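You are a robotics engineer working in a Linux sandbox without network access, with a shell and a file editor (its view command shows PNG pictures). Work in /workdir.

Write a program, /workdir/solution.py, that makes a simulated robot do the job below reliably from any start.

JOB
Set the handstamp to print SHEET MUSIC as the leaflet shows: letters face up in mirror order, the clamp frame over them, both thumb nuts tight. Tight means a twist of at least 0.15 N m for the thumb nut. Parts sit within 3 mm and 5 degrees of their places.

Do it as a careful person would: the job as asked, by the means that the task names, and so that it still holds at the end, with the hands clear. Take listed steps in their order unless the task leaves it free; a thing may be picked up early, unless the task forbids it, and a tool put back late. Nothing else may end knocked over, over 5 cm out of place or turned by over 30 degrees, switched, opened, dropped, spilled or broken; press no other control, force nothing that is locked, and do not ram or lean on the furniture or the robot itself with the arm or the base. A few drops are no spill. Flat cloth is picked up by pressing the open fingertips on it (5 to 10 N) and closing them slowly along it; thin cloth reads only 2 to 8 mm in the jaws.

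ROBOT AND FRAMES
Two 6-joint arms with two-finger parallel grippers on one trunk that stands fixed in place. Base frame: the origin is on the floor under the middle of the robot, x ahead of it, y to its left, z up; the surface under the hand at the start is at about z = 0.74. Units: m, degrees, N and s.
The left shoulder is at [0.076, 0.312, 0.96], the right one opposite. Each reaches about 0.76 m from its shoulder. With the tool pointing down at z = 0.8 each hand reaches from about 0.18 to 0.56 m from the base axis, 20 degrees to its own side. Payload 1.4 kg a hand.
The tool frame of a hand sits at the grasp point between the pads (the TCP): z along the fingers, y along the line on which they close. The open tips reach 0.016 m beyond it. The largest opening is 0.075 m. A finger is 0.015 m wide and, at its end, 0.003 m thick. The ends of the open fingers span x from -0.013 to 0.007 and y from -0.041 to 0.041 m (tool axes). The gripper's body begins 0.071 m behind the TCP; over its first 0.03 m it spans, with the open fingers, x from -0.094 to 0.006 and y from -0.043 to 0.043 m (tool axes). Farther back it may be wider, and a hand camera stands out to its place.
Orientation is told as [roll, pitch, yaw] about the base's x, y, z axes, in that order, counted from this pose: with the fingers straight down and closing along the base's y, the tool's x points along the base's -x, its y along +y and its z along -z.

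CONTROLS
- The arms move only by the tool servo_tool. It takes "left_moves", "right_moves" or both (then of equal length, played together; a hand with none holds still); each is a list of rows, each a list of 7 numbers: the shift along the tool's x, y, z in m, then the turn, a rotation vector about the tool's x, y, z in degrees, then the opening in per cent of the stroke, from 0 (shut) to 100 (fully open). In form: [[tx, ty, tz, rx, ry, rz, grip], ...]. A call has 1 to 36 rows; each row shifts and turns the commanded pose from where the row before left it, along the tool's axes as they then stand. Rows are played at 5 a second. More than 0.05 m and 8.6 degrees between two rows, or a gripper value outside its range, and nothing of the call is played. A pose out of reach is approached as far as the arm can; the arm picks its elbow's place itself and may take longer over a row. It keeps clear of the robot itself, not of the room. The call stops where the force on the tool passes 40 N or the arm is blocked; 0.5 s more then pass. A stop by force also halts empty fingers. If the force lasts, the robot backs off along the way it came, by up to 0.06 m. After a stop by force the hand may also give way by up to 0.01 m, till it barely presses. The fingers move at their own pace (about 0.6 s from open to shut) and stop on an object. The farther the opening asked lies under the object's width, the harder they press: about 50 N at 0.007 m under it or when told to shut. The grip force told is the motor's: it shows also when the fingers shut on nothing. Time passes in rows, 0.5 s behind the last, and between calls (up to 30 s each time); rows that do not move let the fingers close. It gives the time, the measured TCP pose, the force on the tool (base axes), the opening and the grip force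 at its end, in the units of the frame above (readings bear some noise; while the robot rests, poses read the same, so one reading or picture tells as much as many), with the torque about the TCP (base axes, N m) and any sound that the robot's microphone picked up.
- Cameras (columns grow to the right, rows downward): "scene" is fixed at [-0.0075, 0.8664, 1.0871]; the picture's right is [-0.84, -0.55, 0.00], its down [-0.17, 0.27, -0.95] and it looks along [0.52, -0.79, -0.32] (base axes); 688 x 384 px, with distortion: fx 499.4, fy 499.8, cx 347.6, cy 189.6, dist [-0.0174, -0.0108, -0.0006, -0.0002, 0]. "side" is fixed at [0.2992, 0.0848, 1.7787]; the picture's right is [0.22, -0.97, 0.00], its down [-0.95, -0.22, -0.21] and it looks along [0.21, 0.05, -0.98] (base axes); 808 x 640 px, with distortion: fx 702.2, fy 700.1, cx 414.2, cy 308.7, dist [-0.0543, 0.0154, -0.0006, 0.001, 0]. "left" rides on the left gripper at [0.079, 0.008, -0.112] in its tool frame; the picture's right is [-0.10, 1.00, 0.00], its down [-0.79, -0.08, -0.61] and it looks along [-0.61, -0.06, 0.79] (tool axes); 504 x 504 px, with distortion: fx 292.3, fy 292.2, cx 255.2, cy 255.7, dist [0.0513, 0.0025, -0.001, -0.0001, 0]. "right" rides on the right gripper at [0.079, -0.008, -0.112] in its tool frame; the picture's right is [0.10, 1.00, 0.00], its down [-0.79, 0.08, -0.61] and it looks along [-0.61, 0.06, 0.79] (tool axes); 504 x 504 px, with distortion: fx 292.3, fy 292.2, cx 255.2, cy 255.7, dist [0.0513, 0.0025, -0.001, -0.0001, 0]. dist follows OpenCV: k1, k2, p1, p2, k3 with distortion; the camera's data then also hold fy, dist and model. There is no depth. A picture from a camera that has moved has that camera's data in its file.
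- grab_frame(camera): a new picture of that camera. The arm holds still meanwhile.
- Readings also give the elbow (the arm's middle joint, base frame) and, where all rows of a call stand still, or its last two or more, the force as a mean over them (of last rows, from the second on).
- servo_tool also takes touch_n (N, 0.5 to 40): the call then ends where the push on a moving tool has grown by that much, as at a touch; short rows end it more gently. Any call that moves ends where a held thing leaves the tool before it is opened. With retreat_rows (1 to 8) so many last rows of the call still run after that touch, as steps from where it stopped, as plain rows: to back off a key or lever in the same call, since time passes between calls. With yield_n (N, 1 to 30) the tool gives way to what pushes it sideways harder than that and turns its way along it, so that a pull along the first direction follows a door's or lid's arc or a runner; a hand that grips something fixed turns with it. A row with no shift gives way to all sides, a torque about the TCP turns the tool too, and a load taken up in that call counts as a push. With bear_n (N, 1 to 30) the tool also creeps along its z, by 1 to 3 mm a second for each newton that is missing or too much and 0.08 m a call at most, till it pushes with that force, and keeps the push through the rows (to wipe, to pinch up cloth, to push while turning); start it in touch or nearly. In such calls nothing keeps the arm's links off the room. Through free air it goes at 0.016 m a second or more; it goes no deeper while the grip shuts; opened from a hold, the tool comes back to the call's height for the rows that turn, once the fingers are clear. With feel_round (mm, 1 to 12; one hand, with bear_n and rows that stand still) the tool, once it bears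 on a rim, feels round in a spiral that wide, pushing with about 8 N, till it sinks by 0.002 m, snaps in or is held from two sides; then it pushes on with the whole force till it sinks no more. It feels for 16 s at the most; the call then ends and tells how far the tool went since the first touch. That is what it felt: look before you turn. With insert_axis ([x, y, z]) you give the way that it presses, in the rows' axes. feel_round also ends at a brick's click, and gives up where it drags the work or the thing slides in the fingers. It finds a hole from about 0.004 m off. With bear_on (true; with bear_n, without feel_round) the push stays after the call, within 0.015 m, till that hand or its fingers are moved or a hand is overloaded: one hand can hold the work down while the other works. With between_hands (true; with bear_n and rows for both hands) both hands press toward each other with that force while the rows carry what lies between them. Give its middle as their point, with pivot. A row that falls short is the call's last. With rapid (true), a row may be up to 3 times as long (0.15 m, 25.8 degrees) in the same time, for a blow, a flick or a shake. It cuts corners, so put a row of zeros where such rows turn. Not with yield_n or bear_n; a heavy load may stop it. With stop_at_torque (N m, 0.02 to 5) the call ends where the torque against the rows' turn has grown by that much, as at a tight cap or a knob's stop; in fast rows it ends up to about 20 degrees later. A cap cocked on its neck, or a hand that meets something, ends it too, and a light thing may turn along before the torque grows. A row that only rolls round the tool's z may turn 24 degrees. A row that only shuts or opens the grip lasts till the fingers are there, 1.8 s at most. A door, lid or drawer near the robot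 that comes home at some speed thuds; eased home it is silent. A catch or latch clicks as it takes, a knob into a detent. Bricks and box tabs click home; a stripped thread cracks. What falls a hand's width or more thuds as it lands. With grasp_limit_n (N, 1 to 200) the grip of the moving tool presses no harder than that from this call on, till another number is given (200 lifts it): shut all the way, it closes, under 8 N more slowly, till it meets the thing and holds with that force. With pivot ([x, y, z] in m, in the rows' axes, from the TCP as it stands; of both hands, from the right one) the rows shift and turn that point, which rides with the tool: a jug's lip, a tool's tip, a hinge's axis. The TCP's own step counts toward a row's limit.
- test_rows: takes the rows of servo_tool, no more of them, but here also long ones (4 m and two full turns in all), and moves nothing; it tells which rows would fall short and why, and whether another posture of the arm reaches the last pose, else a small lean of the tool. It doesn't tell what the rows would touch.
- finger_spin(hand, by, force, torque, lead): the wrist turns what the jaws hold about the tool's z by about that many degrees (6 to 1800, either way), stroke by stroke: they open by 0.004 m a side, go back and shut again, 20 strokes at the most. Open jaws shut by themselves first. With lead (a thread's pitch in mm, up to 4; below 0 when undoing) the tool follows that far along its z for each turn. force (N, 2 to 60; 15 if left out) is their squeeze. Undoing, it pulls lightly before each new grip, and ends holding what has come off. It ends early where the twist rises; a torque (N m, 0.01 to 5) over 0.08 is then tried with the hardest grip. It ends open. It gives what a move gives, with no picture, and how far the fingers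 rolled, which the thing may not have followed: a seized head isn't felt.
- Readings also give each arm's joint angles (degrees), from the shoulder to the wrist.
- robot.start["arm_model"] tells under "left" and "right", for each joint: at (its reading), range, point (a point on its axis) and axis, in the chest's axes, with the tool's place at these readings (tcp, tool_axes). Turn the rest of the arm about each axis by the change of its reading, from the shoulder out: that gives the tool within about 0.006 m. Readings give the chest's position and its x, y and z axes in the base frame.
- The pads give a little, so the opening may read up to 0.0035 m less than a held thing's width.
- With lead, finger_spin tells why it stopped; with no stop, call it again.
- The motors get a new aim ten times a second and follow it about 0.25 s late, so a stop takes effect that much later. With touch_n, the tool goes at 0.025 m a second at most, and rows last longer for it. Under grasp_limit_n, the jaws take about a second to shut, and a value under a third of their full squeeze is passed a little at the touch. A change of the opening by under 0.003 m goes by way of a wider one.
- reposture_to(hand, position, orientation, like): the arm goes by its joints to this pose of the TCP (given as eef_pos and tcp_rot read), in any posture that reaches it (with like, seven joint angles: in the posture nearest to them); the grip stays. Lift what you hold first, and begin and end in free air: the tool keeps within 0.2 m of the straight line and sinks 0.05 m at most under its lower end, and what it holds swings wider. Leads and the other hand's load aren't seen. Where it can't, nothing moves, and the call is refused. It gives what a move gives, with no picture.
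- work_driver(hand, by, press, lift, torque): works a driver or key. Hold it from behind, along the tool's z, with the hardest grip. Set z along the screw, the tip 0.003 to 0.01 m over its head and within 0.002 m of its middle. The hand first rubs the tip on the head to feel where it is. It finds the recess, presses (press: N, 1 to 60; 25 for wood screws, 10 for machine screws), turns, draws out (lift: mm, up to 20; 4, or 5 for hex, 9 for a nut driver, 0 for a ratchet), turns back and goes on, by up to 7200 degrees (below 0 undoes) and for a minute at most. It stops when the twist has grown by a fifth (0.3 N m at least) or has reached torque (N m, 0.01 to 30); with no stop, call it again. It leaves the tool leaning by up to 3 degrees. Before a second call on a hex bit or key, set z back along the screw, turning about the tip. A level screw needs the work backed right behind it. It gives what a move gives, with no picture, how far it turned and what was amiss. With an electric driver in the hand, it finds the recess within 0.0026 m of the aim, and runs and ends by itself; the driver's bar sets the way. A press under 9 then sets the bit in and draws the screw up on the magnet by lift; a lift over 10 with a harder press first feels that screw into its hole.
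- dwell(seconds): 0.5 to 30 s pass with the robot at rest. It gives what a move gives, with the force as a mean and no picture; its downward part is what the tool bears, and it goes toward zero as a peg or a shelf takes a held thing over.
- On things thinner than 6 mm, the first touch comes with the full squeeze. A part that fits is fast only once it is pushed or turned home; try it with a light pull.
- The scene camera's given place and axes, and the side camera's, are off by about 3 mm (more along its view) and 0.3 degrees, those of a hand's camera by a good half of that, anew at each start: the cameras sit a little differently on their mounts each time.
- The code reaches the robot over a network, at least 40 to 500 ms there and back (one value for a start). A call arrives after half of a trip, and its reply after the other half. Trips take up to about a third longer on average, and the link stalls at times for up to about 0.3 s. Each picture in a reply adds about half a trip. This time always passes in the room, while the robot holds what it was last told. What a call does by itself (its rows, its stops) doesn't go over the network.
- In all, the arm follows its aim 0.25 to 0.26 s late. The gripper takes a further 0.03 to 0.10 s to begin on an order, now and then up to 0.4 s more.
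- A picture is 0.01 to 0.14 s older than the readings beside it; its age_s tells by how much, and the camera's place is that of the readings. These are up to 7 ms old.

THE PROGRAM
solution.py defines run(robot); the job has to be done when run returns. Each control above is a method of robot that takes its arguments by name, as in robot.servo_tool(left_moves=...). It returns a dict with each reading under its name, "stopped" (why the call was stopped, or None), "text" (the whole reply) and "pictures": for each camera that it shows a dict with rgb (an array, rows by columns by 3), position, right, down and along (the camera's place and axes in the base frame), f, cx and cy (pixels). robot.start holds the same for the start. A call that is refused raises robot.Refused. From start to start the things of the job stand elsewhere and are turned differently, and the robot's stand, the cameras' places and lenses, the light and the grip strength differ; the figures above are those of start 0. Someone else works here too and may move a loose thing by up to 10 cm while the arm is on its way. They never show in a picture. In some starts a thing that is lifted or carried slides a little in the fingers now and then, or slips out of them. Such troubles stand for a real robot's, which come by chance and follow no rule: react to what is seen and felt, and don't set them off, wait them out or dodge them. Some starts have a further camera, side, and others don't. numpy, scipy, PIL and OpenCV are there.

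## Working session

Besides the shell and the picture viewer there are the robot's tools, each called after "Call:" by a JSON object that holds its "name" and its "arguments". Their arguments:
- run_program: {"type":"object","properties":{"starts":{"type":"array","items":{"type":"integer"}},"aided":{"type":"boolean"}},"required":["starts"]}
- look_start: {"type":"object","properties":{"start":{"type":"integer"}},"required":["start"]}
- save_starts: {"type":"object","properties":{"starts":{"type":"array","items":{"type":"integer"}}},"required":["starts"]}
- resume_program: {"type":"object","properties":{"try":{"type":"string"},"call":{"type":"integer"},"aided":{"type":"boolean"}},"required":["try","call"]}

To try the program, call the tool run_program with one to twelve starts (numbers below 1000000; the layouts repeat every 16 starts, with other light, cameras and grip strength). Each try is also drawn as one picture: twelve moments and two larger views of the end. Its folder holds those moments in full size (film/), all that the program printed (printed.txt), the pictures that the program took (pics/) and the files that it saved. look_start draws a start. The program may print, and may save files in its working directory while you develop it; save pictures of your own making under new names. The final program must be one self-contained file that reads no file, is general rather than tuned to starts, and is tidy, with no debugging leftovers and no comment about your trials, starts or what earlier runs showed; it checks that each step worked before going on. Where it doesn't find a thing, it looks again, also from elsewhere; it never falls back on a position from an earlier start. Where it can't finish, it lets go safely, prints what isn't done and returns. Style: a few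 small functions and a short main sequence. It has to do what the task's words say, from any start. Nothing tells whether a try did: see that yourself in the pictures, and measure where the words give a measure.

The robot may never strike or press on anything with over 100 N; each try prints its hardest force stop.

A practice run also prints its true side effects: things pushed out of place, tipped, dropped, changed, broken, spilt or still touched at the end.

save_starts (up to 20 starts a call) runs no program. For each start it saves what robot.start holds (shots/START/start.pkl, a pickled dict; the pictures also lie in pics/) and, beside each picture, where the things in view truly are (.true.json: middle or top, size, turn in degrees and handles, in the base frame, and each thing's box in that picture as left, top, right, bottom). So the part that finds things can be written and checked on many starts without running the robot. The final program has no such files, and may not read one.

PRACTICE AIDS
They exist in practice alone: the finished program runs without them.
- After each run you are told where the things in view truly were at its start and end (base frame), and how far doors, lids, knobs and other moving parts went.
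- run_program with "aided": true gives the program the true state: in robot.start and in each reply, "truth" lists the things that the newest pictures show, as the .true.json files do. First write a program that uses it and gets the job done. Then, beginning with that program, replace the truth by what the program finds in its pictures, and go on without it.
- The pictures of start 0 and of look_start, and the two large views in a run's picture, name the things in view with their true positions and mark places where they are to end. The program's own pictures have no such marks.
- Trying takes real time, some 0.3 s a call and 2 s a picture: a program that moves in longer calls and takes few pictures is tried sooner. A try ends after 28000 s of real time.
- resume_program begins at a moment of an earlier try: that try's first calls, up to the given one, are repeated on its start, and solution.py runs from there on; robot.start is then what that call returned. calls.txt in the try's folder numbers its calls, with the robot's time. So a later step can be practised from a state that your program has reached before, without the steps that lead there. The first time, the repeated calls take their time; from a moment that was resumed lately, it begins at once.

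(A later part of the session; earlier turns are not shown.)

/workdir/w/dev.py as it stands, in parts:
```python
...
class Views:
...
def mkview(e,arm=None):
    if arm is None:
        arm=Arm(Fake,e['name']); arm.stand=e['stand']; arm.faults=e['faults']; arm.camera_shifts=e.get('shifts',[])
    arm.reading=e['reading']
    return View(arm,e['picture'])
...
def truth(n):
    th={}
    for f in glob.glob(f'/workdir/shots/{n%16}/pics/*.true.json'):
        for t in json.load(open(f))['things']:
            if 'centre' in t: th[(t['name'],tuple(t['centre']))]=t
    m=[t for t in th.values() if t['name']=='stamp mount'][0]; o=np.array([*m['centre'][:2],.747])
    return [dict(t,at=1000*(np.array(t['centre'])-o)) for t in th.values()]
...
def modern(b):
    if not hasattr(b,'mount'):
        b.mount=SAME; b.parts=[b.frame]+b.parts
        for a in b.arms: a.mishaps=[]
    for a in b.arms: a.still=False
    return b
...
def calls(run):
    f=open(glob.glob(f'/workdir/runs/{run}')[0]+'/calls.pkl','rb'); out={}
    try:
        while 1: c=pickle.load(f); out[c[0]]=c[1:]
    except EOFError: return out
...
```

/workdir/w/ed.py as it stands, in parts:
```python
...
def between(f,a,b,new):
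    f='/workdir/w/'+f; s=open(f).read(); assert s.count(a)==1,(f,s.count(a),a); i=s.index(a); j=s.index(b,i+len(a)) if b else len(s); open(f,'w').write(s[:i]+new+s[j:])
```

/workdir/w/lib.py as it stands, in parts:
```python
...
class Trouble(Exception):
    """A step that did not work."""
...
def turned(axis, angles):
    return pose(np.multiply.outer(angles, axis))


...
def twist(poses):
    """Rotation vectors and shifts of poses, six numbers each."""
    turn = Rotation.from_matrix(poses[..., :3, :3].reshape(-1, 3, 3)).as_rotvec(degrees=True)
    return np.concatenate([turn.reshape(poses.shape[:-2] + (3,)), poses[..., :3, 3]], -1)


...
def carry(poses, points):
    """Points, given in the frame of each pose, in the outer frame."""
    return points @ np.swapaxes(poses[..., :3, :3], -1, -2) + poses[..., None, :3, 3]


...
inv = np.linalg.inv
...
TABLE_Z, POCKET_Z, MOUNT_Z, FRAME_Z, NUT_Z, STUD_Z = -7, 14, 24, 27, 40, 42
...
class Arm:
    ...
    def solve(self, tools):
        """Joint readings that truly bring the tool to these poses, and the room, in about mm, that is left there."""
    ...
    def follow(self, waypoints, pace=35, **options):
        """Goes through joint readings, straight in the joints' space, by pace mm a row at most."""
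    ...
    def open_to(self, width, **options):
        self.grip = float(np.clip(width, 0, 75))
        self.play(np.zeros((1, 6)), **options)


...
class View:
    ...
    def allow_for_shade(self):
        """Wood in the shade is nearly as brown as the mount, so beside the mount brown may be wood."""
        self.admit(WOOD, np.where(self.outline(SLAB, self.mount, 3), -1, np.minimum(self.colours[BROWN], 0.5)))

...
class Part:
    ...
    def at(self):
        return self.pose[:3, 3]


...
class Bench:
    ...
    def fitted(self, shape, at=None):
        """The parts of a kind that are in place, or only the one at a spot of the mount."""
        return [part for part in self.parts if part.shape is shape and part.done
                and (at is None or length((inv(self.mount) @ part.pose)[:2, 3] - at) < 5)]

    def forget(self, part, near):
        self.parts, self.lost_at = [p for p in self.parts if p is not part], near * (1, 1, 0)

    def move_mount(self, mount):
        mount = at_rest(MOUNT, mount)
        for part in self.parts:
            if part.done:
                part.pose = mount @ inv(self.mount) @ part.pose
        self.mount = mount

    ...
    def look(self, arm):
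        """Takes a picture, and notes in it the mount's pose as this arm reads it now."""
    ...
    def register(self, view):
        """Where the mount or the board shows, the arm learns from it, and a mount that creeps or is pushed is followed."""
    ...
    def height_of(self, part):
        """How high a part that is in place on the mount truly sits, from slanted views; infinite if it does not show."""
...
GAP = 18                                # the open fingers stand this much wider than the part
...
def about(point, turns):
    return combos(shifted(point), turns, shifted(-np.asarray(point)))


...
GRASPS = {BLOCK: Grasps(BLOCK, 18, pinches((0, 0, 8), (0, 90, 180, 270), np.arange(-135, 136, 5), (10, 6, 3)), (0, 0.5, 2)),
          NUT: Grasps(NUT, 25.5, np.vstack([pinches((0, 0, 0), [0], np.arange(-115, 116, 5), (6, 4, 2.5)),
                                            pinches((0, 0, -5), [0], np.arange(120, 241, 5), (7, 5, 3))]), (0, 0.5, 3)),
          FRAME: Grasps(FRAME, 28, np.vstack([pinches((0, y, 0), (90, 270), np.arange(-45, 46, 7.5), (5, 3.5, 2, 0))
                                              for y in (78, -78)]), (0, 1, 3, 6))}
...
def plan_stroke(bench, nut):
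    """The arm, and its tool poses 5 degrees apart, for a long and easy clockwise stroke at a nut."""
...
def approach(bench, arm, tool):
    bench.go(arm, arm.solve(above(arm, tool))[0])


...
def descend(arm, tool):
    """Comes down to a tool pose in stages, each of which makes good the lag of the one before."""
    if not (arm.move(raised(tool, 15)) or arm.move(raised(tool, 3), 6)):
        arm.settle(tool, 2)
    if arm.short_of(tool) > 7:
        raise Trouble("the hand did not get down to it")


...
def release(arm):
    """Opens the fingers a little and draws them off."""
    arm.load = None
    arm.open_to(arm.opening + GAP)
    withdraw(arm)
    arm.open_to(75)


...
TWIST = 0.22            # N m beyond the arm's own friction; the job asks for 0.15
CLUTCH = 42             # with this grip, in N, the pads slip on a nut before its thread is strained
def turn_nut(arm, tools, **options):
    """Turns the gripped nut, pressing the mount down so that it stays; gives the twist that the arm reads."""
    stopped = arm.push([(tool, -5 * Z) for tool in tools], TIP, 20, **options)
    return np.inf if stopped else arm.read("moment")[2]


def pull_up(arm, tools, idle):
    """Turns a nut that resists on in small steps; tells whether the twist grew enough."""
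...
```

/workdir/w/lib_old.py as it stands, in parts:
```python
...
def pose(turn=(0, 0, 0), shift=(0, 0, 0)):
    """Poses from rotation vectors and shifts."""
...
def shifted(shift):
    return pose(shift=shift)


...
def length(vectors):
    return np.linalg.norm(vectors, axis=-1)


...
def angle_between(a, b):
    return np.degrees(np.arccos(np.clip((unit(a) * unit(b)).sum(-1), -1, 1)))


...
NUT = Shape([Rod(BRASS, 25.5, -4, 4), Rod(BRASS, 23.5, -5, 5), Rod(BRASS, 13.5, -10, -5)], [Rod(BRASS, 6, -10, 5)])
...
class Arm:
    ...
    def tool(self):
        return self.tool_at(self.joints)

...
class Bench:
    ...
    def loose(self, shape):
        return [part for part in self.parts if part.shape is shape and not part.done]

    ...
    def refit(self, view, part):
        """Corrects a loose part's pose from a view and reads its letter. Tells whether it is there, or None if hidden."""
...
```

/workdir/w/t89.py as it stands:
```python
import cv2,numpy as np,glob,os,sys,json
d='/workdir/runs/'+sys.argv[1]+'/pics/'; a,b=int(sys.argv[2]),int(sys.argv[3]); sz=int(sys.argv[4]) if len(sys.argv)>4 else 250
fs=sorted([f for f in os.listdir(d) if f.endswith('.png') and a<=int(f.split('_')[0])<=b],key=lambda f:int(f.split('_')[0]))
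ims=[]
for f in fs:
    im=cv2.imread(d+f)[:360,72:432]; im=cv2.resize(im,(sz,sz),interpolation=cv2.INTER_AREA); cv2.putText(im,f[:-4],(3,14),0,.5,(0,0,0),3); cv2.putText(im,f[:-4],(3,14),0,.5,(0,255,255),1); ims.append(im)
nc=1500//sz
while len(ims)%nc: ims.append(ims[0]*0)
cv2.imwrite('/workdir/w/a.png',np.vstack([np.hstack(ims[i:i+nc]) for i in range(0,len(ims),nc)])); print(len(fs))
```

View /workdir/w/a.png

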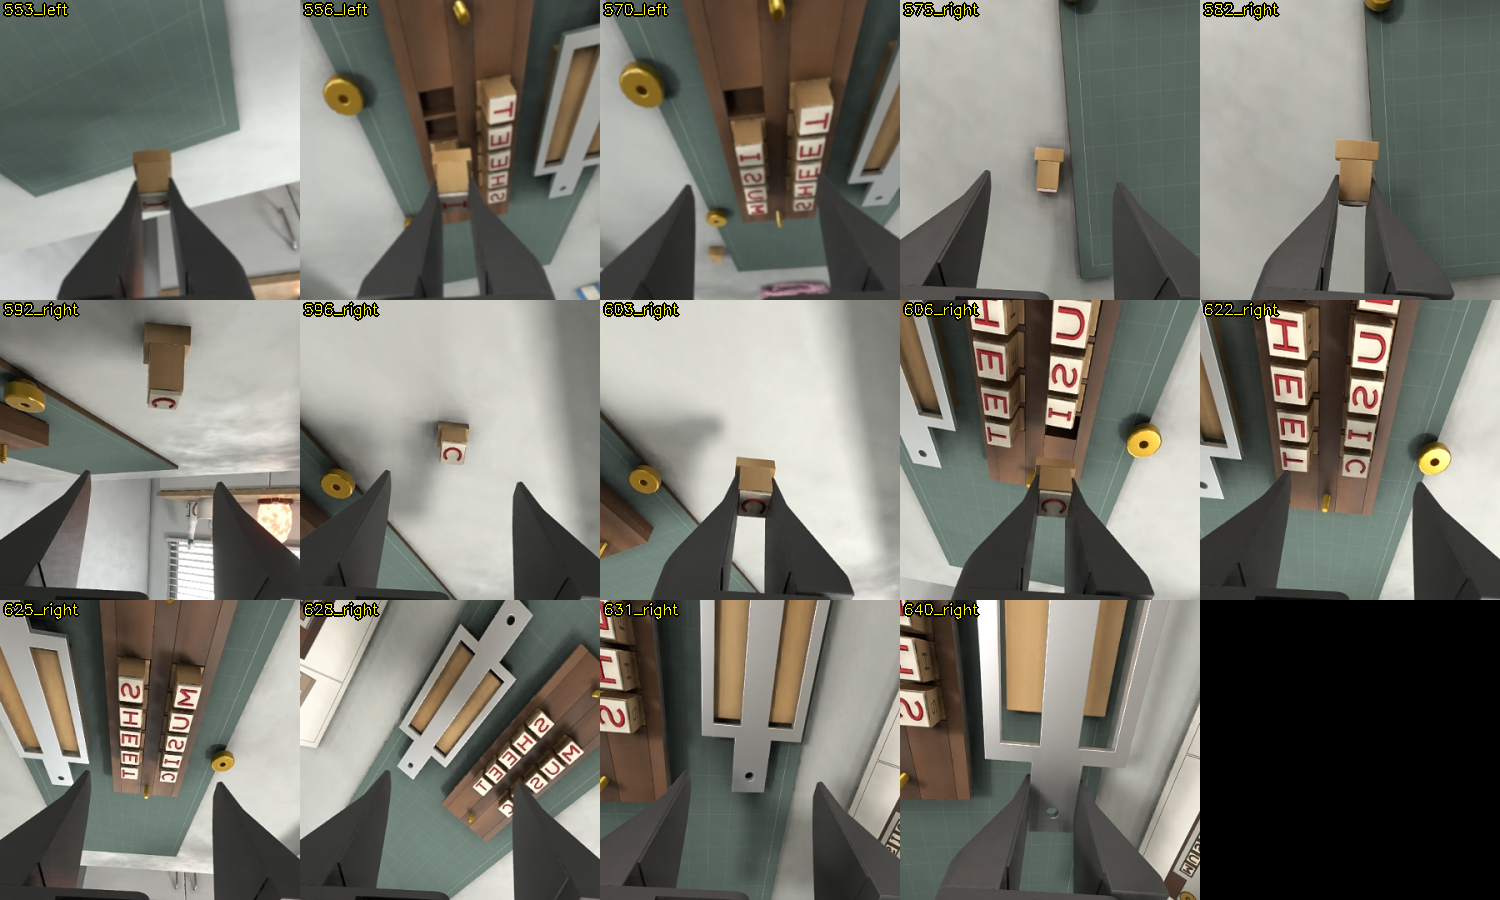

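```bash
cd /workdir/w; python3 t89.py 051_start59 665 720 300; cp a.png b.png; cat > t91.py <<'EOF'
from dev import *
# nuts: how often does refit misjudge the tilt of a standing nut, by view, with the present colours
import lib_old
t0=time.time(); n_all=0; bad=[]
for n in map(int,sys.argv[1:]):
    V=Views(f'050_start{n}'); T=[t for t in truth(n) if 'nut' in t['name']]
    for k in range(20,len(V)):
        e=V[k]; b=modern(e['bench'])
        if e['load']: continue
        arm=[a for a in b.arms if a.name==e['name']][0]; v=None
        for p in b.loose(NUT):
            t=min(T,key=lambda t:length(t['at']-p.at))
            if length((t['at']-p.at)[:2])>8 or length((arm.tool@shifted(60*Z))[:3,3]-p.at)>90: continue
            v=v or mkview(e,arm); v.mount=b.mount; v.allow_for_shade(); before=angle_between(p.pose[:3,2],Z); r=b.refit(v,p)
            print(n,k,r,'tilt %.0f -> %.0f true %s'%(before,angle_between(p.pose[:3,2],Z),t['tilt']),'ang %.0f d %.0f'%(angle_between(v.pose[:3,3]-p.at,Z),length(v.pose[:3,3]-p.at)))
print(time.time()-t0)
EOF
OMP_NUM_THREADS=1 python3 t91.py 37 38 39 42 44 45 46 50
```

```text
11
37 68 True tilt 19 -> 0 true 0 ang 27 d 188
37 71 True tilt 19 -> 0 true 0 ang 45 d 228
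37 75 True tilt 19 -> 2 true 0 ang 38 d 195
37 79 True tilt 19 -> 0 true 0 ang 42 d 201
37 88 True tilt 19 -> 1 true 0 ang 19 d 207
37 89 True tilt 0 -> 0 true 0 ang 24 d 198
37 110 True tilt 0 -> 0 true 0 ang 5 d 207
38 45 True tilt 34 -> 0 true 0 ang 28 d 221
38 126 True tilt 34 -> 0 true 0 ang 35 d 205
38 127 True tilt 0 -> 0 true 0 ang 24 d 204
38 148 True tilt 0 -> 1 true 0 ang 59 d 179
39 41 True tilt 0 -> 0 true 0 ang 47 d 231
39 71 True tilt 0 -> 0 true 0 ang 37 d 231
39 83 True tilt 0 -> 0 true 0 ang 30 d 222
39 87 True tilt 0 -> 1 true 0 ang 41 d 213
39 90 True tilt 0 -> 0 true 0 ang 43 d 256
39 96 True tilt 0 -> 0 true 0 ang 25 d 212
39 118 True tilt 0 -> 0 true 0 ang 24 d 209
42 35 True tilt 0 -> 0 true 0 ang 26 d 194
42 61 True tilt 0 -> 0 true 0 ang 52 d 259
42 99 True tilt 0 -> 0 true 0 ang 22 d 211
42 100 True tilt 0 -> 0 true 0 ang 24 d 207
42 123 True tilt 0 -> 0 true 0 ang 22 d 211
44 70 True tilt 38 -> 0 true 0 ang 55 d 258
44 103 True tilt 38 -> 0 true 0 ang 29 d 200
44 104 True tilt 0 -> 0 true 0 ang 16 d 204
44 125 True tilt 0 -> 0 true 0 ang 60 d 167
45 75 True tilt 9 -> 9 true 8 ang 52 d 237
45 98 True tilt 0 -> 0 true 0 ang 23 d 209
45 119 True tilt 9 -> 7 true 8 ang 51 d 185
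46 50 True tilt 80 -> 0 true 0 ang 21 d 217
46 64 True tilt 80 -> 0 true 0 ang 70 d 250
46 82 True tilt 80 -> 0 true 0 ang 8 d 195
46 103 True tilt 35 -> 40 true 34 ang 53 d 175
46 127 True tilt 80 -> 0 true 0 ang 4 d 217
46 128 True tilt 0 -> 0 true 0 ang 13 d 212
50 34 True tilt 0 -> 0 true 0 ang 38 d 181
50 79 True tilt 0 -> 0 true 0 ang 31 d 233
50 98 True tilt 0 -> 0 true 0 ang 24 d 208
50 122 True tilt 0 -> 10 true 0 ang 16 d 211
7.249864816665649
```

View /workdir/w/b.png

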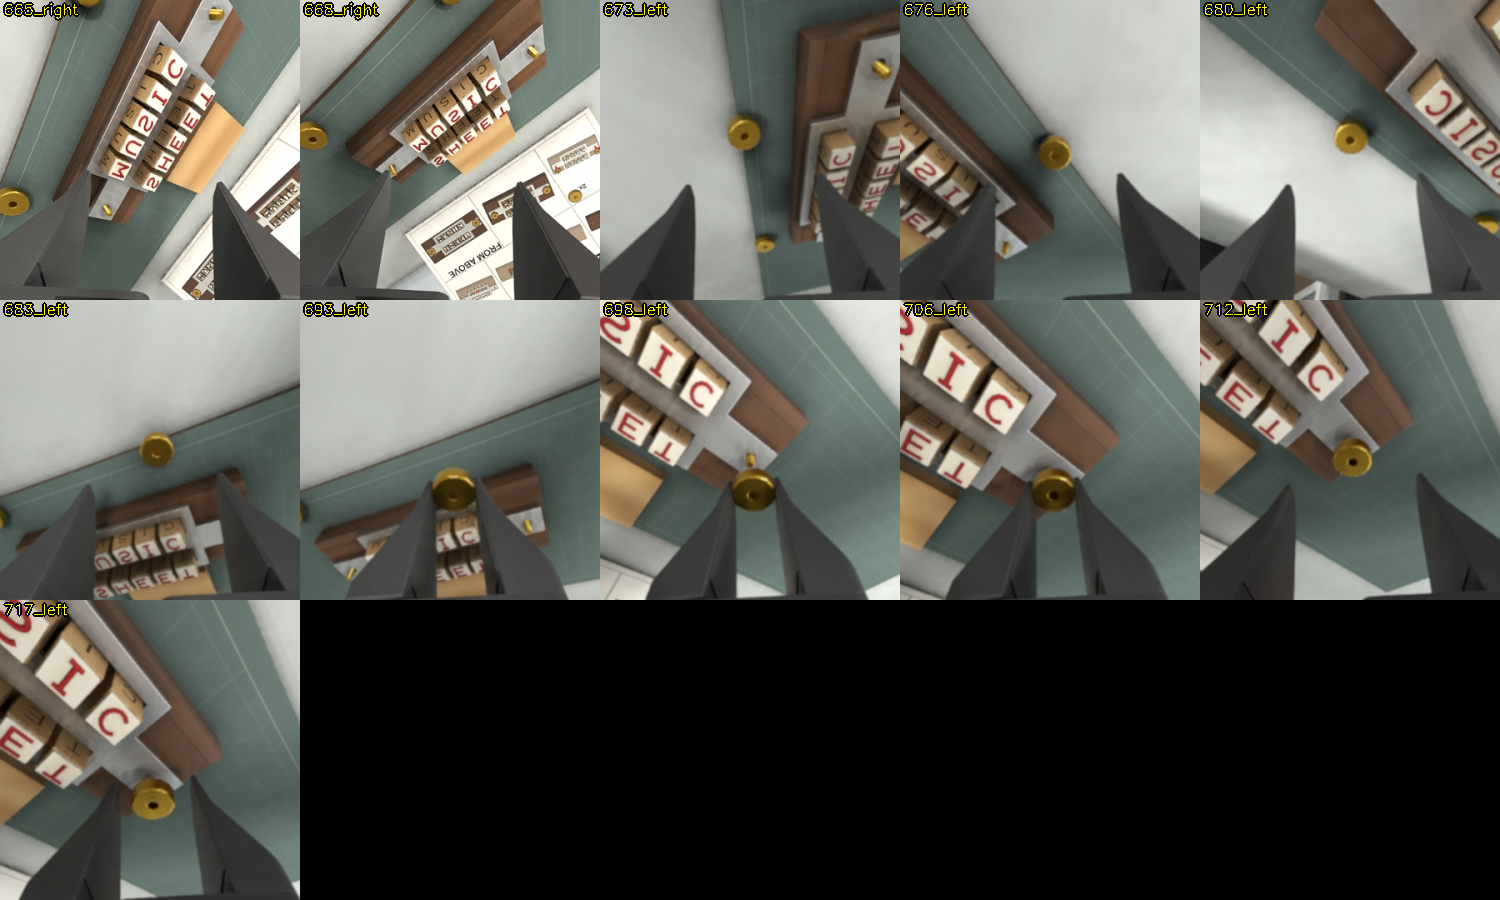

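```bash
cd /workdir/w; cat > t92.py <<'EOF'
from dev import *
f=open('/workdir/runs/050_start46/calls.pkl','rb'); C=[]
while True:
    try: C.append(pickle.load(f))
    except EOFError: break
for i,c in enumerate(C):
    r=c[3]
    if r.get('stopped') and 'torque grew' not in r['stopped']:
        print('--',r['stopped'][:200])
        for d in C[i-3:i+3]:
            r=d[3]; nm=[k for k in d[2] if k.endswith('_moves')]; nm=nm[0][:-6] if nm else 'left'
            print(d[0],d[1],nm,len(d[2].get(nm+'_moves',[])),{k:v for k,v in d[2].items() if 'moves' not in k},r.get(nm+'_eef_pos'),r.get(nm+'_ft_force'),r.get(nm+'_moment'),r.get(nm+'_opening'),r.get(nm+'_joint angles'))
EOF
python3 t92.py; cat > t93.py <<'EOF'
from dev import *
# sequential registration, with the believed mount twisted once after the first nut
R=np.random.default_rng(2); t0=time.time()
for n in map(int,sys.argv[1:]):
    V=Views(f'050_start{n}'); ks=[k for k in range(60,len(V)) if len(modern(V[k]['bench']).fitted(NUT))==1]
    load=[k for k in ks if V[k]['load']]; k0=load[0]; out=[]
    M=about((0,92,0),turned(Z,R.choice([-1,1])*R.uniform(4,8)))[0]; carryover=M
    for k in range(k0-3,k0+4):
        e=V[k]; b=modern(e['bench']); arm=[a for a in b.arms if a.name==e['name']][0]; true=b.mount.copy()
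        b.move_mount(carryover@true); v=mkview(e,arm); v.mount,v.registered=b.mount,False; b.register(v)
        carryover=b.mount@inv(true); out.append('%s%.0f/%.0f'%('L' if e['load'] else '',length(carry(b.mount,[(0,-92,42)])-carry(true,[(0,-92,42)]))[0],length(carry(v.mount,[(0,-92,42)])-carry(true,[(0,-92,42)]))[0]))
    print(n,' '.join(out),round(time.time()-t0),flush=True)
EOF
OMP_NUM_THREADS=1 python3 t93.py 37 38 39 42 44 45 46 50
```

```text
-- stopped in row 1 (left hand): the force on the tool passed its limit at 40 N (the readings are from after the stop); the commanded pose is now the measured one
888 servo_tool left 4 {} [0.5269, 0.0079, 0.7979] [-1.1, 0.9, -1.2] [-0.03, 0.04, 0.0] 0.043 [35.3, 62.1, 0.0, 52.6, 46.5, 111.5, 47.1]
889 servo_tool left 1 {'grasp_limit_n': 42} [0.5272, 0.008, 0.7963] [-2.6, 2.5, -0.8] [-0.08, 0.0, -0.03] 0.0249 [35.3, 62.2, 0.0, 52.9, 46.0, 111.9, 47.2]
890 servo_tool left 18 {'stop_at_torque': 0.2} [0.5307, 0.0169, 0.7956] [-3.9, 0.5, 4.1] [-0.07, -0.12, 0.07] 0.0249 [27.0, 66.2, 0.0, 44.9, 54.0, 64.8, -53.4]
891 servo_tool left 1 {} [0.5266, 0.0187, 0.7884] [0.1, 0.5, 0.5] [-0.01, 0.0, 0.01] 0.0439 [27.0, 67.1, 0.0, 44.7, 54.7, 64.6, -53.7]
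892 servo_tool left 20 {} [0.5337, 0.001, 0.8144] [-3.7, 3.9, -0.4] [-0.02, -0.01, -0.04] 0.0439 [35.5, 60.5, 0.0, 52.6, 45.2, 111.8, 46.9]
893 dwell left 0 {'seconds': 0.5} [0.5337, 0.001, 0.8144] [-3.3, 2.5, -0.5] [0.0, 0.02, -0.02] 0.0439 [35.5, 60.5, 0.0, 52.6, 45.2, 111.8, 46.9]
-- stopped in row 1 (left hand): the force on the tool passed its limit at 40 N (the readings are from after the stop); the commanded pose is now the measured one
902 servo_tool left 4 {} [0.526, 0.0069, 0.7959] [0.2, 0.3, -0.4] [-0.01, 0.01, -0.01] 0.0429 [35.5, 61.8, 0.0, 53.8, 45.4, 111.9, 47.1]
903 servo_tool left 1 {'grasp_limit_n': 42} [0.5266, 0.0071, 0.7964] [1.1, 0.4, -0.1] [-0.06, -0.02, 0.01] 0.0247 [35.5, 61.7, 0.0, 53.9, 45.2, 112.1, 47.1]
904 servo_tool left 18 {'stop_at_torque': 0.2} [0.5305, 0.0168, 0.7956] [-2.9, 0.7, 5.0] [0.08, 0.1, 0.02] 0.0243 [26.9, 66.1, 0.0, 45.3, 53.7, 64.7, -53.3]
905 servo_tool left 1 {} [0.5271, 0.0181, 0.7884] [0.5, -0.8, 0.4] [-0.03, -0.04, 0.0] 0.0433 [27.0, 66.9, 0.0, 45.2, 54.2, 64.6, -53.8]
906 servo_tool left 20 {} [0.5339, -0.0006, 0.8137] [-3.5, 2.8, -0.2] [-0.01, 0.01, 0.0] 0.0433 [35.5, 60.6, 0.0, 52.7, 44.9, 111.4, 46.9]
907 dwell left 0 {'seconds': 0.5} [0.5339, -0.0007, 0.8137] [-2.3, 2.4, 0.5] [-0.01, 0.01, -0.04] 0.0433 [35.5, 60.6, 0.0, 52.7, 44.9, 111.4, 46.9]
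37 0/0 0/1 0/1 L0/2 L0/1 L1/1 L1/1 11
38 23/22 6/6 6/6 L6/6 L2/2 L1/2 1/1 23
39 1/1 1/2 1/1 L1/2 L1/2 L1/1 L1/1 31
42 2/2 2/1 2/3 L2/2 L2/1 L1/1 0/1 38
44 0/1 0/1 0/0 L0/0 0/2 0/1 0/0 45
45 0/0 0/1 0/1 L0/1 0/1 0/4 1/4 53
46 1/1 1/1 1/2 L1/2 L1/1 L1/1 0/1 66
50 9/1 5/2 5/6 L5/5 5/1 5/2 L5/6 72
```

```bash
cd /workdir/w; cat > e5.py <<'EOF'
from ed import *
V,B,P,H,J=('src/'+n for n in ('40_vision.py','50_bench.py','60_plan.py','70_handling.py','80_job.py'))
between(H,'def tighten(bench, nut):','','''def run_down(bench, arm, nut, stroke):
    """Turns a nut stroke by stroke, following the mount if that creeps; tells whether it got tight."""
    back = inv(bench.mount)
    arm.grip, mounts, twists = GRASPS[NUT].width + GAP, [twist(bench.look(arm).mount @ back)], [0.07]
    descend(arm, shifted(mounts[0][3:] * (1, 1, 0)) @ stroke[0])
    for _ in range(900 // len(stroke)):
        mounts.append(twist(bench.look(arm).mount @ back))
        turn, shift = np.split(np.median(mounts[-3:], 0), 2)
        tools = pose(turn * Z, (shift - np.clip(shift, -1, 1)) * (1, 1, 0)) @ stroke
        arm.follow(arm.solve(tools[:1])[0])
        arm.open_to(0, grasp_limit_n=CLUTCH)
        if arm.opening < 18:
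            bench.forget(nut, nut.at)
            return False
        idle = min(np.median(twists), 0.15)
        resists = twists[-1] >= idle + TWIST / 2
        tight = resists and pull_up(arm, tools[1:11], idle)
        twists.append(idle if resists else turn_nut(arm, tools[4::4], stop_at_torque=0.2))
        arm.follow([arm.joints])        # eases off, so that the hand does not spring down as it opens
        if tight:
            return True
        arm.open_to(GRASPS[NUT].width + GAP)
        reached = length(tools[:, :3, 1] - arm.tool[:3, 1]).argmin()
        arm.follow(arm.solve(tools[:reached + 1:4][::-1])[0])
    return False


def tighten(bench, nut):
    """Runs a nut down until it is tight, and looks whether it sits on the frame."""
    nut.pose = shifted((*nut.at[:2], NUT_Z))
    arm, stroke = plan_stroke(bench, nut)
    approach(bench, arm, stroke[0])
    tight = run_down(bench, arm, nut, stroke)
    release(arm)
    if not tight:
        raise Trouble("it does not get tight" if nut in bench.parts else "it has come off its stud")
    if NUT_Z + 3 < bench.height_of(nut) < np.inf:
        raise Trouble("it resists before it is down on the frame")
    return True
''')
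EOF
python3 e5.py; python3 build.py final; grep -c '.\{127,\}' lib.py; rm -rf src_052; cp -r src src_052; cp ../solution.py final_052.py; diff final_051.py final_052.py | grep -c '^[<>]'; cd ..; python3 -c "import solution; print(solution.run)"; rm -rf __pycache__
```

```text
1820 lines
0
102
<function run at 0x7f0e670ffce0>
```

Call:
{"name": "run_program", "arguments": {"starts": [68,60]}}

```text
start 68: the program ran to its end; ended at 1766 s after 870 calls; force stops 2, the hardest at 40 N; side effects: none; picture: runs/052_start68/film.png
truly, at the start (base frame, m): letter s block middle [0.401, 0.038, 0.758], turned 23.0 degrees; letter h block middle [0.456, 0.359, 0.765], turned -54.0 degrees; letter e block middle [0.451, -0.147, 0.765], turned 89.0 degrees; letter e block middle [0.404, 0.325, 0.758], turned -9.0 degrees; letter t block middle [0.667, 0.466, 0.765], turned -23.0 degrees; letter m block middle [0.476, 0.55, 0.765], turned -69.0 degrees; letter u block middle [0.386, 0.217, 0.758], turned -83.0 degrees; letter s block middle [0.504, -0.206, 0.758], turned -153.0 degrees; letter i block middle [0.459, 0.188, 0.765], turned -170.0 degrees; letter c block middle [0.642, -0.016, 0.765], turned 75.0 degrees; clamp frame middle [0.637, 0.2, 0.764], turned -90.0 degrees; thumb nut middle [0.436, 0.486, 0.75], turned 90.0 degrees; thumb nut middle [0.696, 0.019, 0.748], turned -42.0 degrees; closet door middle [0.277, -0.616, 1.056], slid to 0.88 (shut 0.0, open 0.88); pink t-shirt middle [0.589, -0.375, 0.775], its own corners (two of the hem, then the upper outer ends) [[0.508, -0.371, 0.742], [0.584, -0.352, 0.741], [0.605, -0.474, 0.741], [0.528, -0.302, 0.743]], the middle of its top edge [0.681, -0.428, 0.742], 17% lying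 open
truly, at the end (base frame, m): letter s block middle [0.512, 0.198, 0.779], turned 90.0 degrees; letter h block middle [0.551, 0.176, 0.779], turned 90.0 degrees; letter e block middle [0.552, 0.197, 0.779], turned -90.0 degrees; letter e block middle [0.552, 0.218, 0.779], turned -90.0 degrees; letter t block middle [0.552, 0.24, 0.779], turned -90.0 degrees; letter m block middle [0.511, 0.155, 0.779], turned -90.0 degrees; letter u block middle [0.511, 0.176, 0.779], turned -90.0 degrees; letter s block middle [0.551, 0.154, 0.779], turned -91.0 degrees; letter i block middle [0.512, 0.219, 0.779], turned -90.0 degrees; letter c block middle [0.512, 0.241, 0.779], turned -90.0 degrees; clamp frame middle [0.531, 0.198, 0.774], turned -90.0 degrees; thumb nut middle [0.532, 0.289, 0.784], turned 133.0 degrees; thumb nut middle [0.531, 0.105, 0.784], turned -55.0 degrees; closet door middle [0.277, -0.616, 1.056], slid to 0.88 (shut 0.0, open 0.88)
truly, parts that move: closet door slides from 0 (shut) to 880 (open) mm: 880 at the start, 880 to 880 on the way, 880 at the end
putting the frame on: it slipped out of the fingers

start 60: the program ran to its end; ended at 2953 s after 1226 calls; force stops 0; side effects: none; picture: runs/052_start60/film.png
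truly, at the start (base frame, m): letter s block middle [0.485, -0.26, 0.765], turned -176.0 degrees; letter h block middle [0.57, 0.348, 0.765], turned -79.0 degrees; letter e block middle [0.421, -0.095, 0.749], turned -52.0 degrees; letter e block middle [0.446, 0.338, 0.765], turned 18.0 degrees; letter t block middle [0.41, 0.221, 0.751], turned -71.0 degrees; letter m block middle [0.63, 0.259, 0.765], turned 169.0 degrees; letter u block middle [0.388, -0.326, 0.758], turned -29.0 degrees; letter s block middle [0.402, 0.096, 0.751], turned 117.0 degrees; letter i block middle [0.437, 0.388, 0.758], turned 102.0 degrees; letter c block middle [0.455, -0.384, 0.758], turned 145.0 degrees; clamp frame middle [0.637, 0.0, 0.764], turned -90.0 degrees; thumb nut middle [0.596, 0.178, 0.754], turned 83.0 degrees; thumb nut middle [0.715, -0.107, 0.747], turned -106.0 degrees; stamp mount middle [0.535, 0.0, 0.768], turned -90.0 degrees; pink t-shirt middle [0.589, -0.575, 0.775], its own corners (two of the hem, then the upper outer ends) [[0.508, -0.571, 0.742], [0.584, -0.552, 0.741], [0.605, -0.674, 0.741], [0.528, -0.502, 0.743]], the middle of its top edge [0.68, -0.628, 0.742], 17% lying open; stamp project board middle [0.565, 0.0, 0.743], turned -90.0 degrees
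truly, at the end (base frame, m): letter s block middle [0.554, -0.05, 0.779], turned 91.0 degrees; letter h block middle [0.553, -0.028, 0.779], turned 91.0 degrees; letter e block middle [0.552, 0.015, 0.779], turned -89.0 degrees; letter e block middle [0.553, -0.007, 0.779], turned -89.0 degrees; letter t block middle [0.552, 0.036, 0.779], turned -89.0 degrees; letter m block middle [0.514, -0.05, 0.779], turned -89.0 degrees; letter u block middle [0.514, -0.029, 0.779], turned -89.0 degrees; letter s block middle [0.513, -0.007, 0.779], turned 91.0 degrees; letter i block middle [0.513, 0.014, 0.779], turned -89.0 degrees; letter c block middle [0.513, 0.036, 0.779], turned -89.0 degrees; clamp frame middle [0.534, -0.007, 0.774], turned -89.0 degrees; thumb nut middle [0.531, 0.085, 0.784], turned 36.0 degrees; thumb nut middle [0.535, -0.099, 0.784], turned -156.0 degrees; closet door middle [0.277, -0.816, 1.056], slid to 0.88 (shut 0.0, open 0.88)
truly, parts that move: closet door slides from 0 (shut) to 880 (open) mm: 880 at the start, 880 to 880 on the way, 880 at the end
setting the letter T: it lies otherwise than it did
fastening the left nut: it lies otherwise than it did
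```

```bash
cd /workdir; cmp solution.py w/final_052.py && echo same; ls -la --time-style=full-iso runs/052_start68 runs/052_start60 | grep -v "^total"; cat runs/052_start60/printed.txt runs/052_start68/printed.txt
```

```text
same
runs/052_start60:
drwxr-xr-x   4 agent agent    4096 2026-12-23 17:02:19.347408328 +0000 .
drwxr-xr-x 110 agent agent    4096 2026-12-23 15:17:04.623691915 +0000 ..
-rw-r--r--   1 agent agent   27571 1970-01-01 00:00:00.000000000 +0000 calls.txt
drwxr-xr-x   2 agent agent    4096 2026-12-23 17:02:19.151408337 +0000 film
-rw-r--r--   1 agent agent 1296719 1970-01-01 00:00:00.000000000 +0000 film.png
drwxr-xr-x   2 agent agent   20480 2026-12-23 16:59:42.244126444 +0000 pics
-rw-r--r--   1 agent agent     106 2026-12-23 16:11:52.347544267 +0000 printed.txt
-rw-r--r--   1 agent agent   90716 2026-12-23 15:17:04.629787512 +0000 solution.py

runs/052_start68:
drwxr-xr-x   4 agent agent    4096 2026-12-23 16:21:32.215518226 +0000 .
drwxr-xr-x 110 agent agent    4096 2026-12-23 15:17:04.623691915 +0000 ..
-rw-r--r--   1 agent agent   19187 1970-01-01 00:00:00.000000000 +0000 calls.txt
drwxr-xr-x   2 agent agent    4096 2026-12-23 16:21:32.079518232 +0000 film
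-rw-r--r--   1 agent agent 1215088 1970-01-01 00:00:00.000000000 +0000 film.png
drwxr-xr-x   2 agent agent   12288 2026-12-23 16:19:39.016761535 +0000 pics
-rw-r--r--   1 agent agent      52 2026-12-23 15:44:43.023617438 +0000 printed.txt
-rw-r--r--   1 agent agent   90716 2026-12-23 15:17:02.314936854 +0000 solution.py
setting the letter T: it lies otherwise than it did
fastening the left nut: it lies otherwise than it did
putting the frame on: it slipped out of the fingers
```

```bash
cd /workdir/runs; python3 - <<'EOF'
import os,re
for r in ['052_start60','052_start68','051_start54','051_start65']:
    L=[l.split() for l in open(r+'/calls.txt')]
    g=[(int(l[0]),float(l[1])) for l in L if l[-1]=='grab_frame']
    t=[float(l[1]) for l in L]
    print(r,len(L),'calls',len(g),'pictures; longest gap %.0f s'%max(b-a for a,b in zip(t,t[1:])))
    print('  calls between the last 60 pictures:',[b[0]-a[0] for a,b in zip(g[-61:],g[-60:])])
EOF
cd /workdir/w; ls ../runs/052_start68/pics | grep png | sort -n | tail -62 | head -30 | tr '\n' ' '; python3 t89.py 052_start68 490 680 250
```

```text
052_start60 1226 calls 186 pictures; longest gap 18 s
  calls between the last 60 pictures: [12, 5, 8, 3, 17, 5, 5, 5, 5, 15, 5, 8, 11, 5, 5, 3, 6, 5, 6, 7, 5, 8, 8, 8, 8, 8, 9, 8, 8, 9, 8, 8, 9, 8, 8, 14, 5, 22, 3, 7, 5, 8, 8, 6, 6, 8, 8, 8, 8, 8, 8, 8, 8, 8, 8, 8, 8, 8, 8, 17]
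052_start68 870 calls 142 pictures; longest gap 10 s
  calls between the last 60 pictures: [3, 3, 10, 5, 11, 5, 3, 3, 3, 10, 5, 8, 7, 3, 3, 3, 9, 5, 7, 6, 4, 9, 8, 8, 8, 8, 8, 8, 8, 8, 8, 8, 8, 8, 8, 15, 3, 15, 11, 3, 7, 5, 7, 6, 5, 8, 8, 8, 8, 9, 8, 9, 8, 8, 8, 8, 8, 8, 9, 13]
051_start54 1032 calls 164 pictures; longest gap 16 s
  calls between the last 60 pictures: [4, 11, 3, 3, 4, 14, 5, 10, 8, 3, 3, 3, 6, 5, 10, 6, 5, 7, 7, 7, 7, 7, 7, 7, 7, 8, 7, 7, 7, 7, 7, 12, 3, 17, 3, 8, 5, 7, 6, 6, 7, 7, 7, 7, 7, 7, 7, 7, 7, 7, 7, 7, 7, 7, 7, 7, 7, 7, 7, 15]
051_start65 824 calls 136 pictures; longest gap 11 s
  calls between the last 60 pictures: [3, 7, 3, 11, 3, 7, 3, 16, 17, 11, 5, 3, 6, 8, 5, 9, 11, 3, 5, 10, 5, 7, 6, 6, 7, 7, 7, 7, 7, 7, 7, 7, 7, 7, 7, 7, 7, 7, 18, 5, 9, 5, 6, 6, 4, 7, 7, 7, 7, 8, 7, 7, 7, 7, 7, 7, 7, 7, 7, 11]
479_left.png 483_left.png 487_left.png 490_left.png 500_left.png 505_left.png 517_left.png 522_left.png 525_left.png 528_left.png 532_left.png 542_left.png 547_left.png 555_left.png 562_left.png 566_left.png 569_left.png 572_left.png 581_left.png 586_left.png 594_left.png 600_left.png 604_left.png 613_left.png 622_left.png 630_left.png 638_left.png 647_left.png 655_left.png 664_left.png 29
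```

View /workdir/w/a.png

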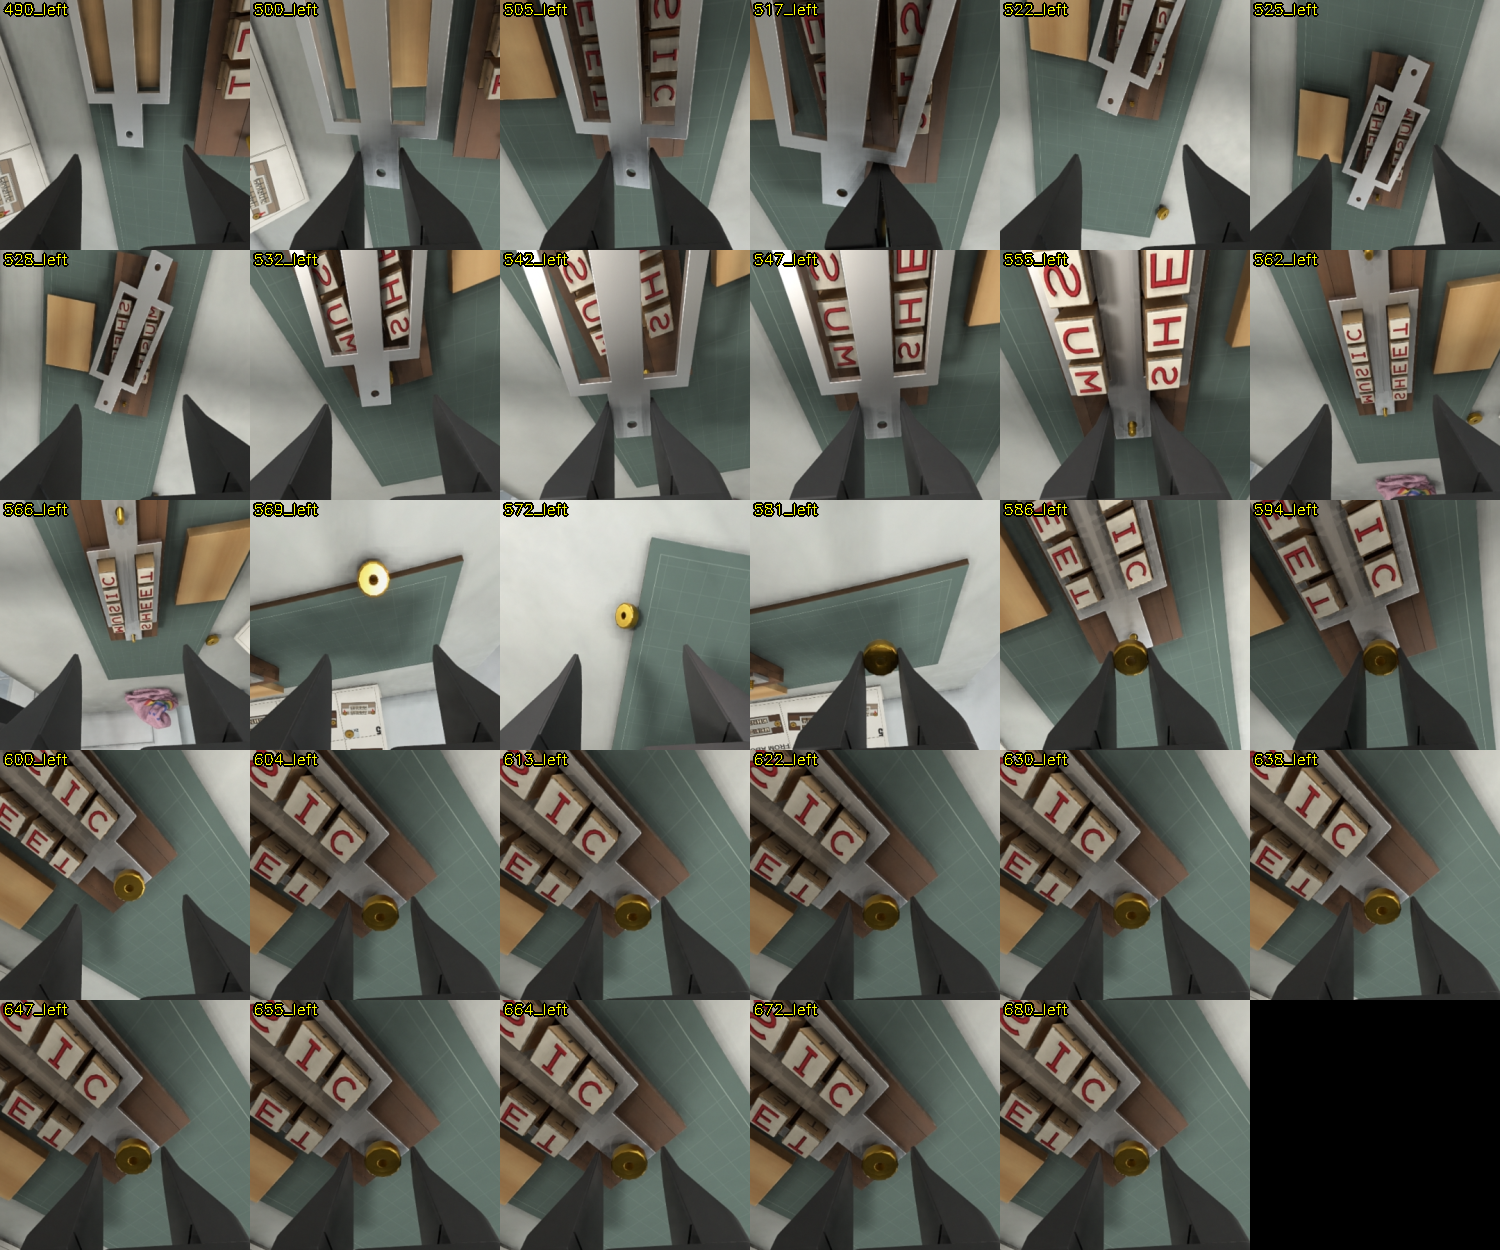

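View /workdir/runs/052_start60/film.png

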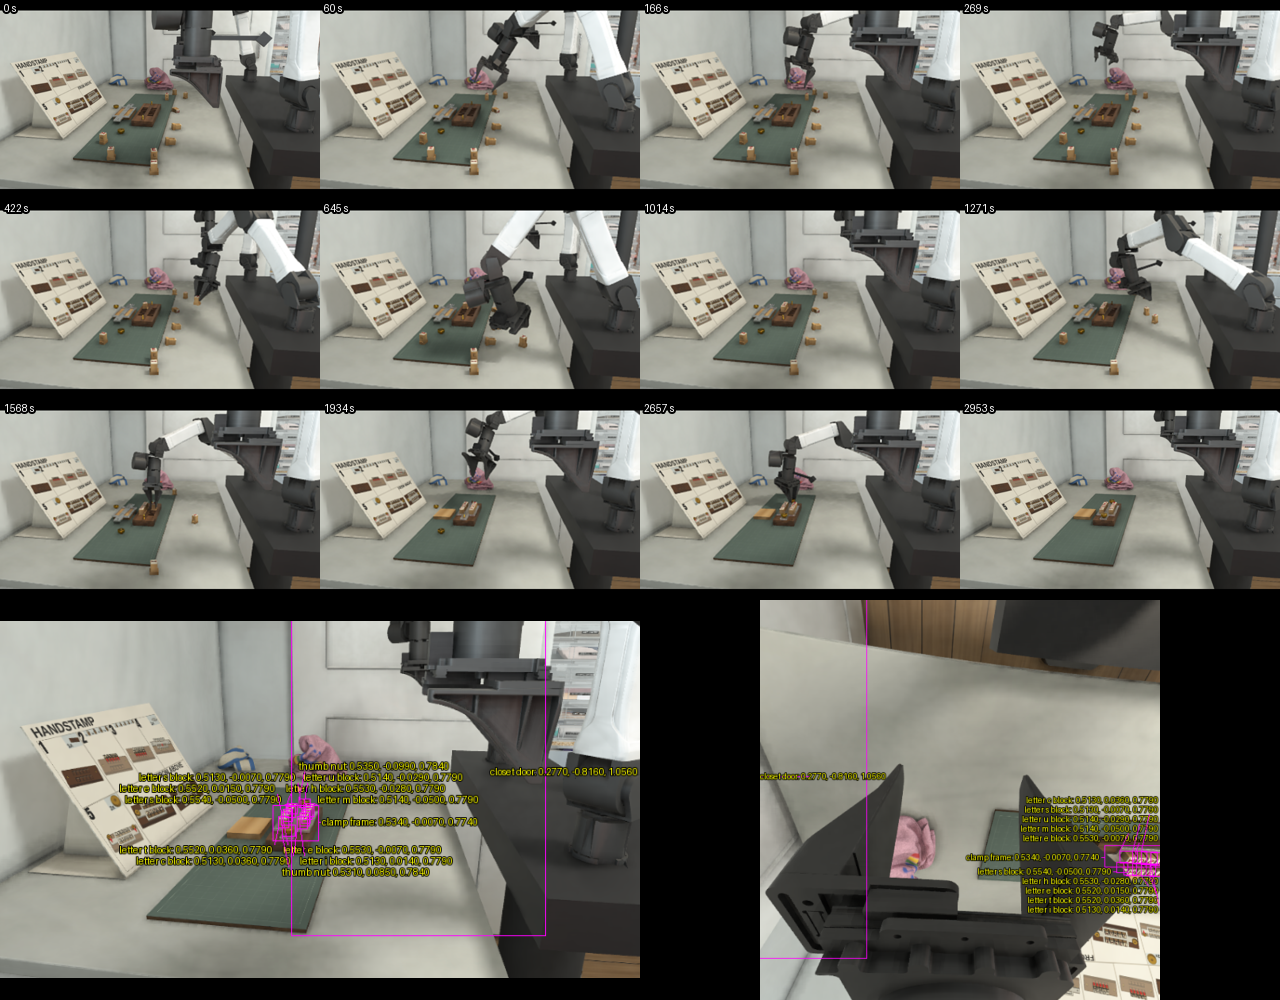

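```bash
cd /workdir; cmp solution.py runs/052_start60/solution.py && echo "identical to the tried file"; grep -n "^import\|^from\|open(\|pickle\|truth\|print(" solution.py
```

```text
identical to the tried file
7:from dataclasses import dataclass
9:import cv2
10:import numpy as np
11:from scipy.optimize import least_squares
12:from scipy.spatial.transform import Rotation
207:# How far the truth may lie from the readings: joint zeros, the camera's mount, the shoulder's place.
1711:            print(f"{what}: {trouble}")
1803:            print(f"clearing the hands: {trouble}")
1819:        print(f"Stopped: {trouble}. Not done: {', '.join(step[0] for step in steps)}.")
```

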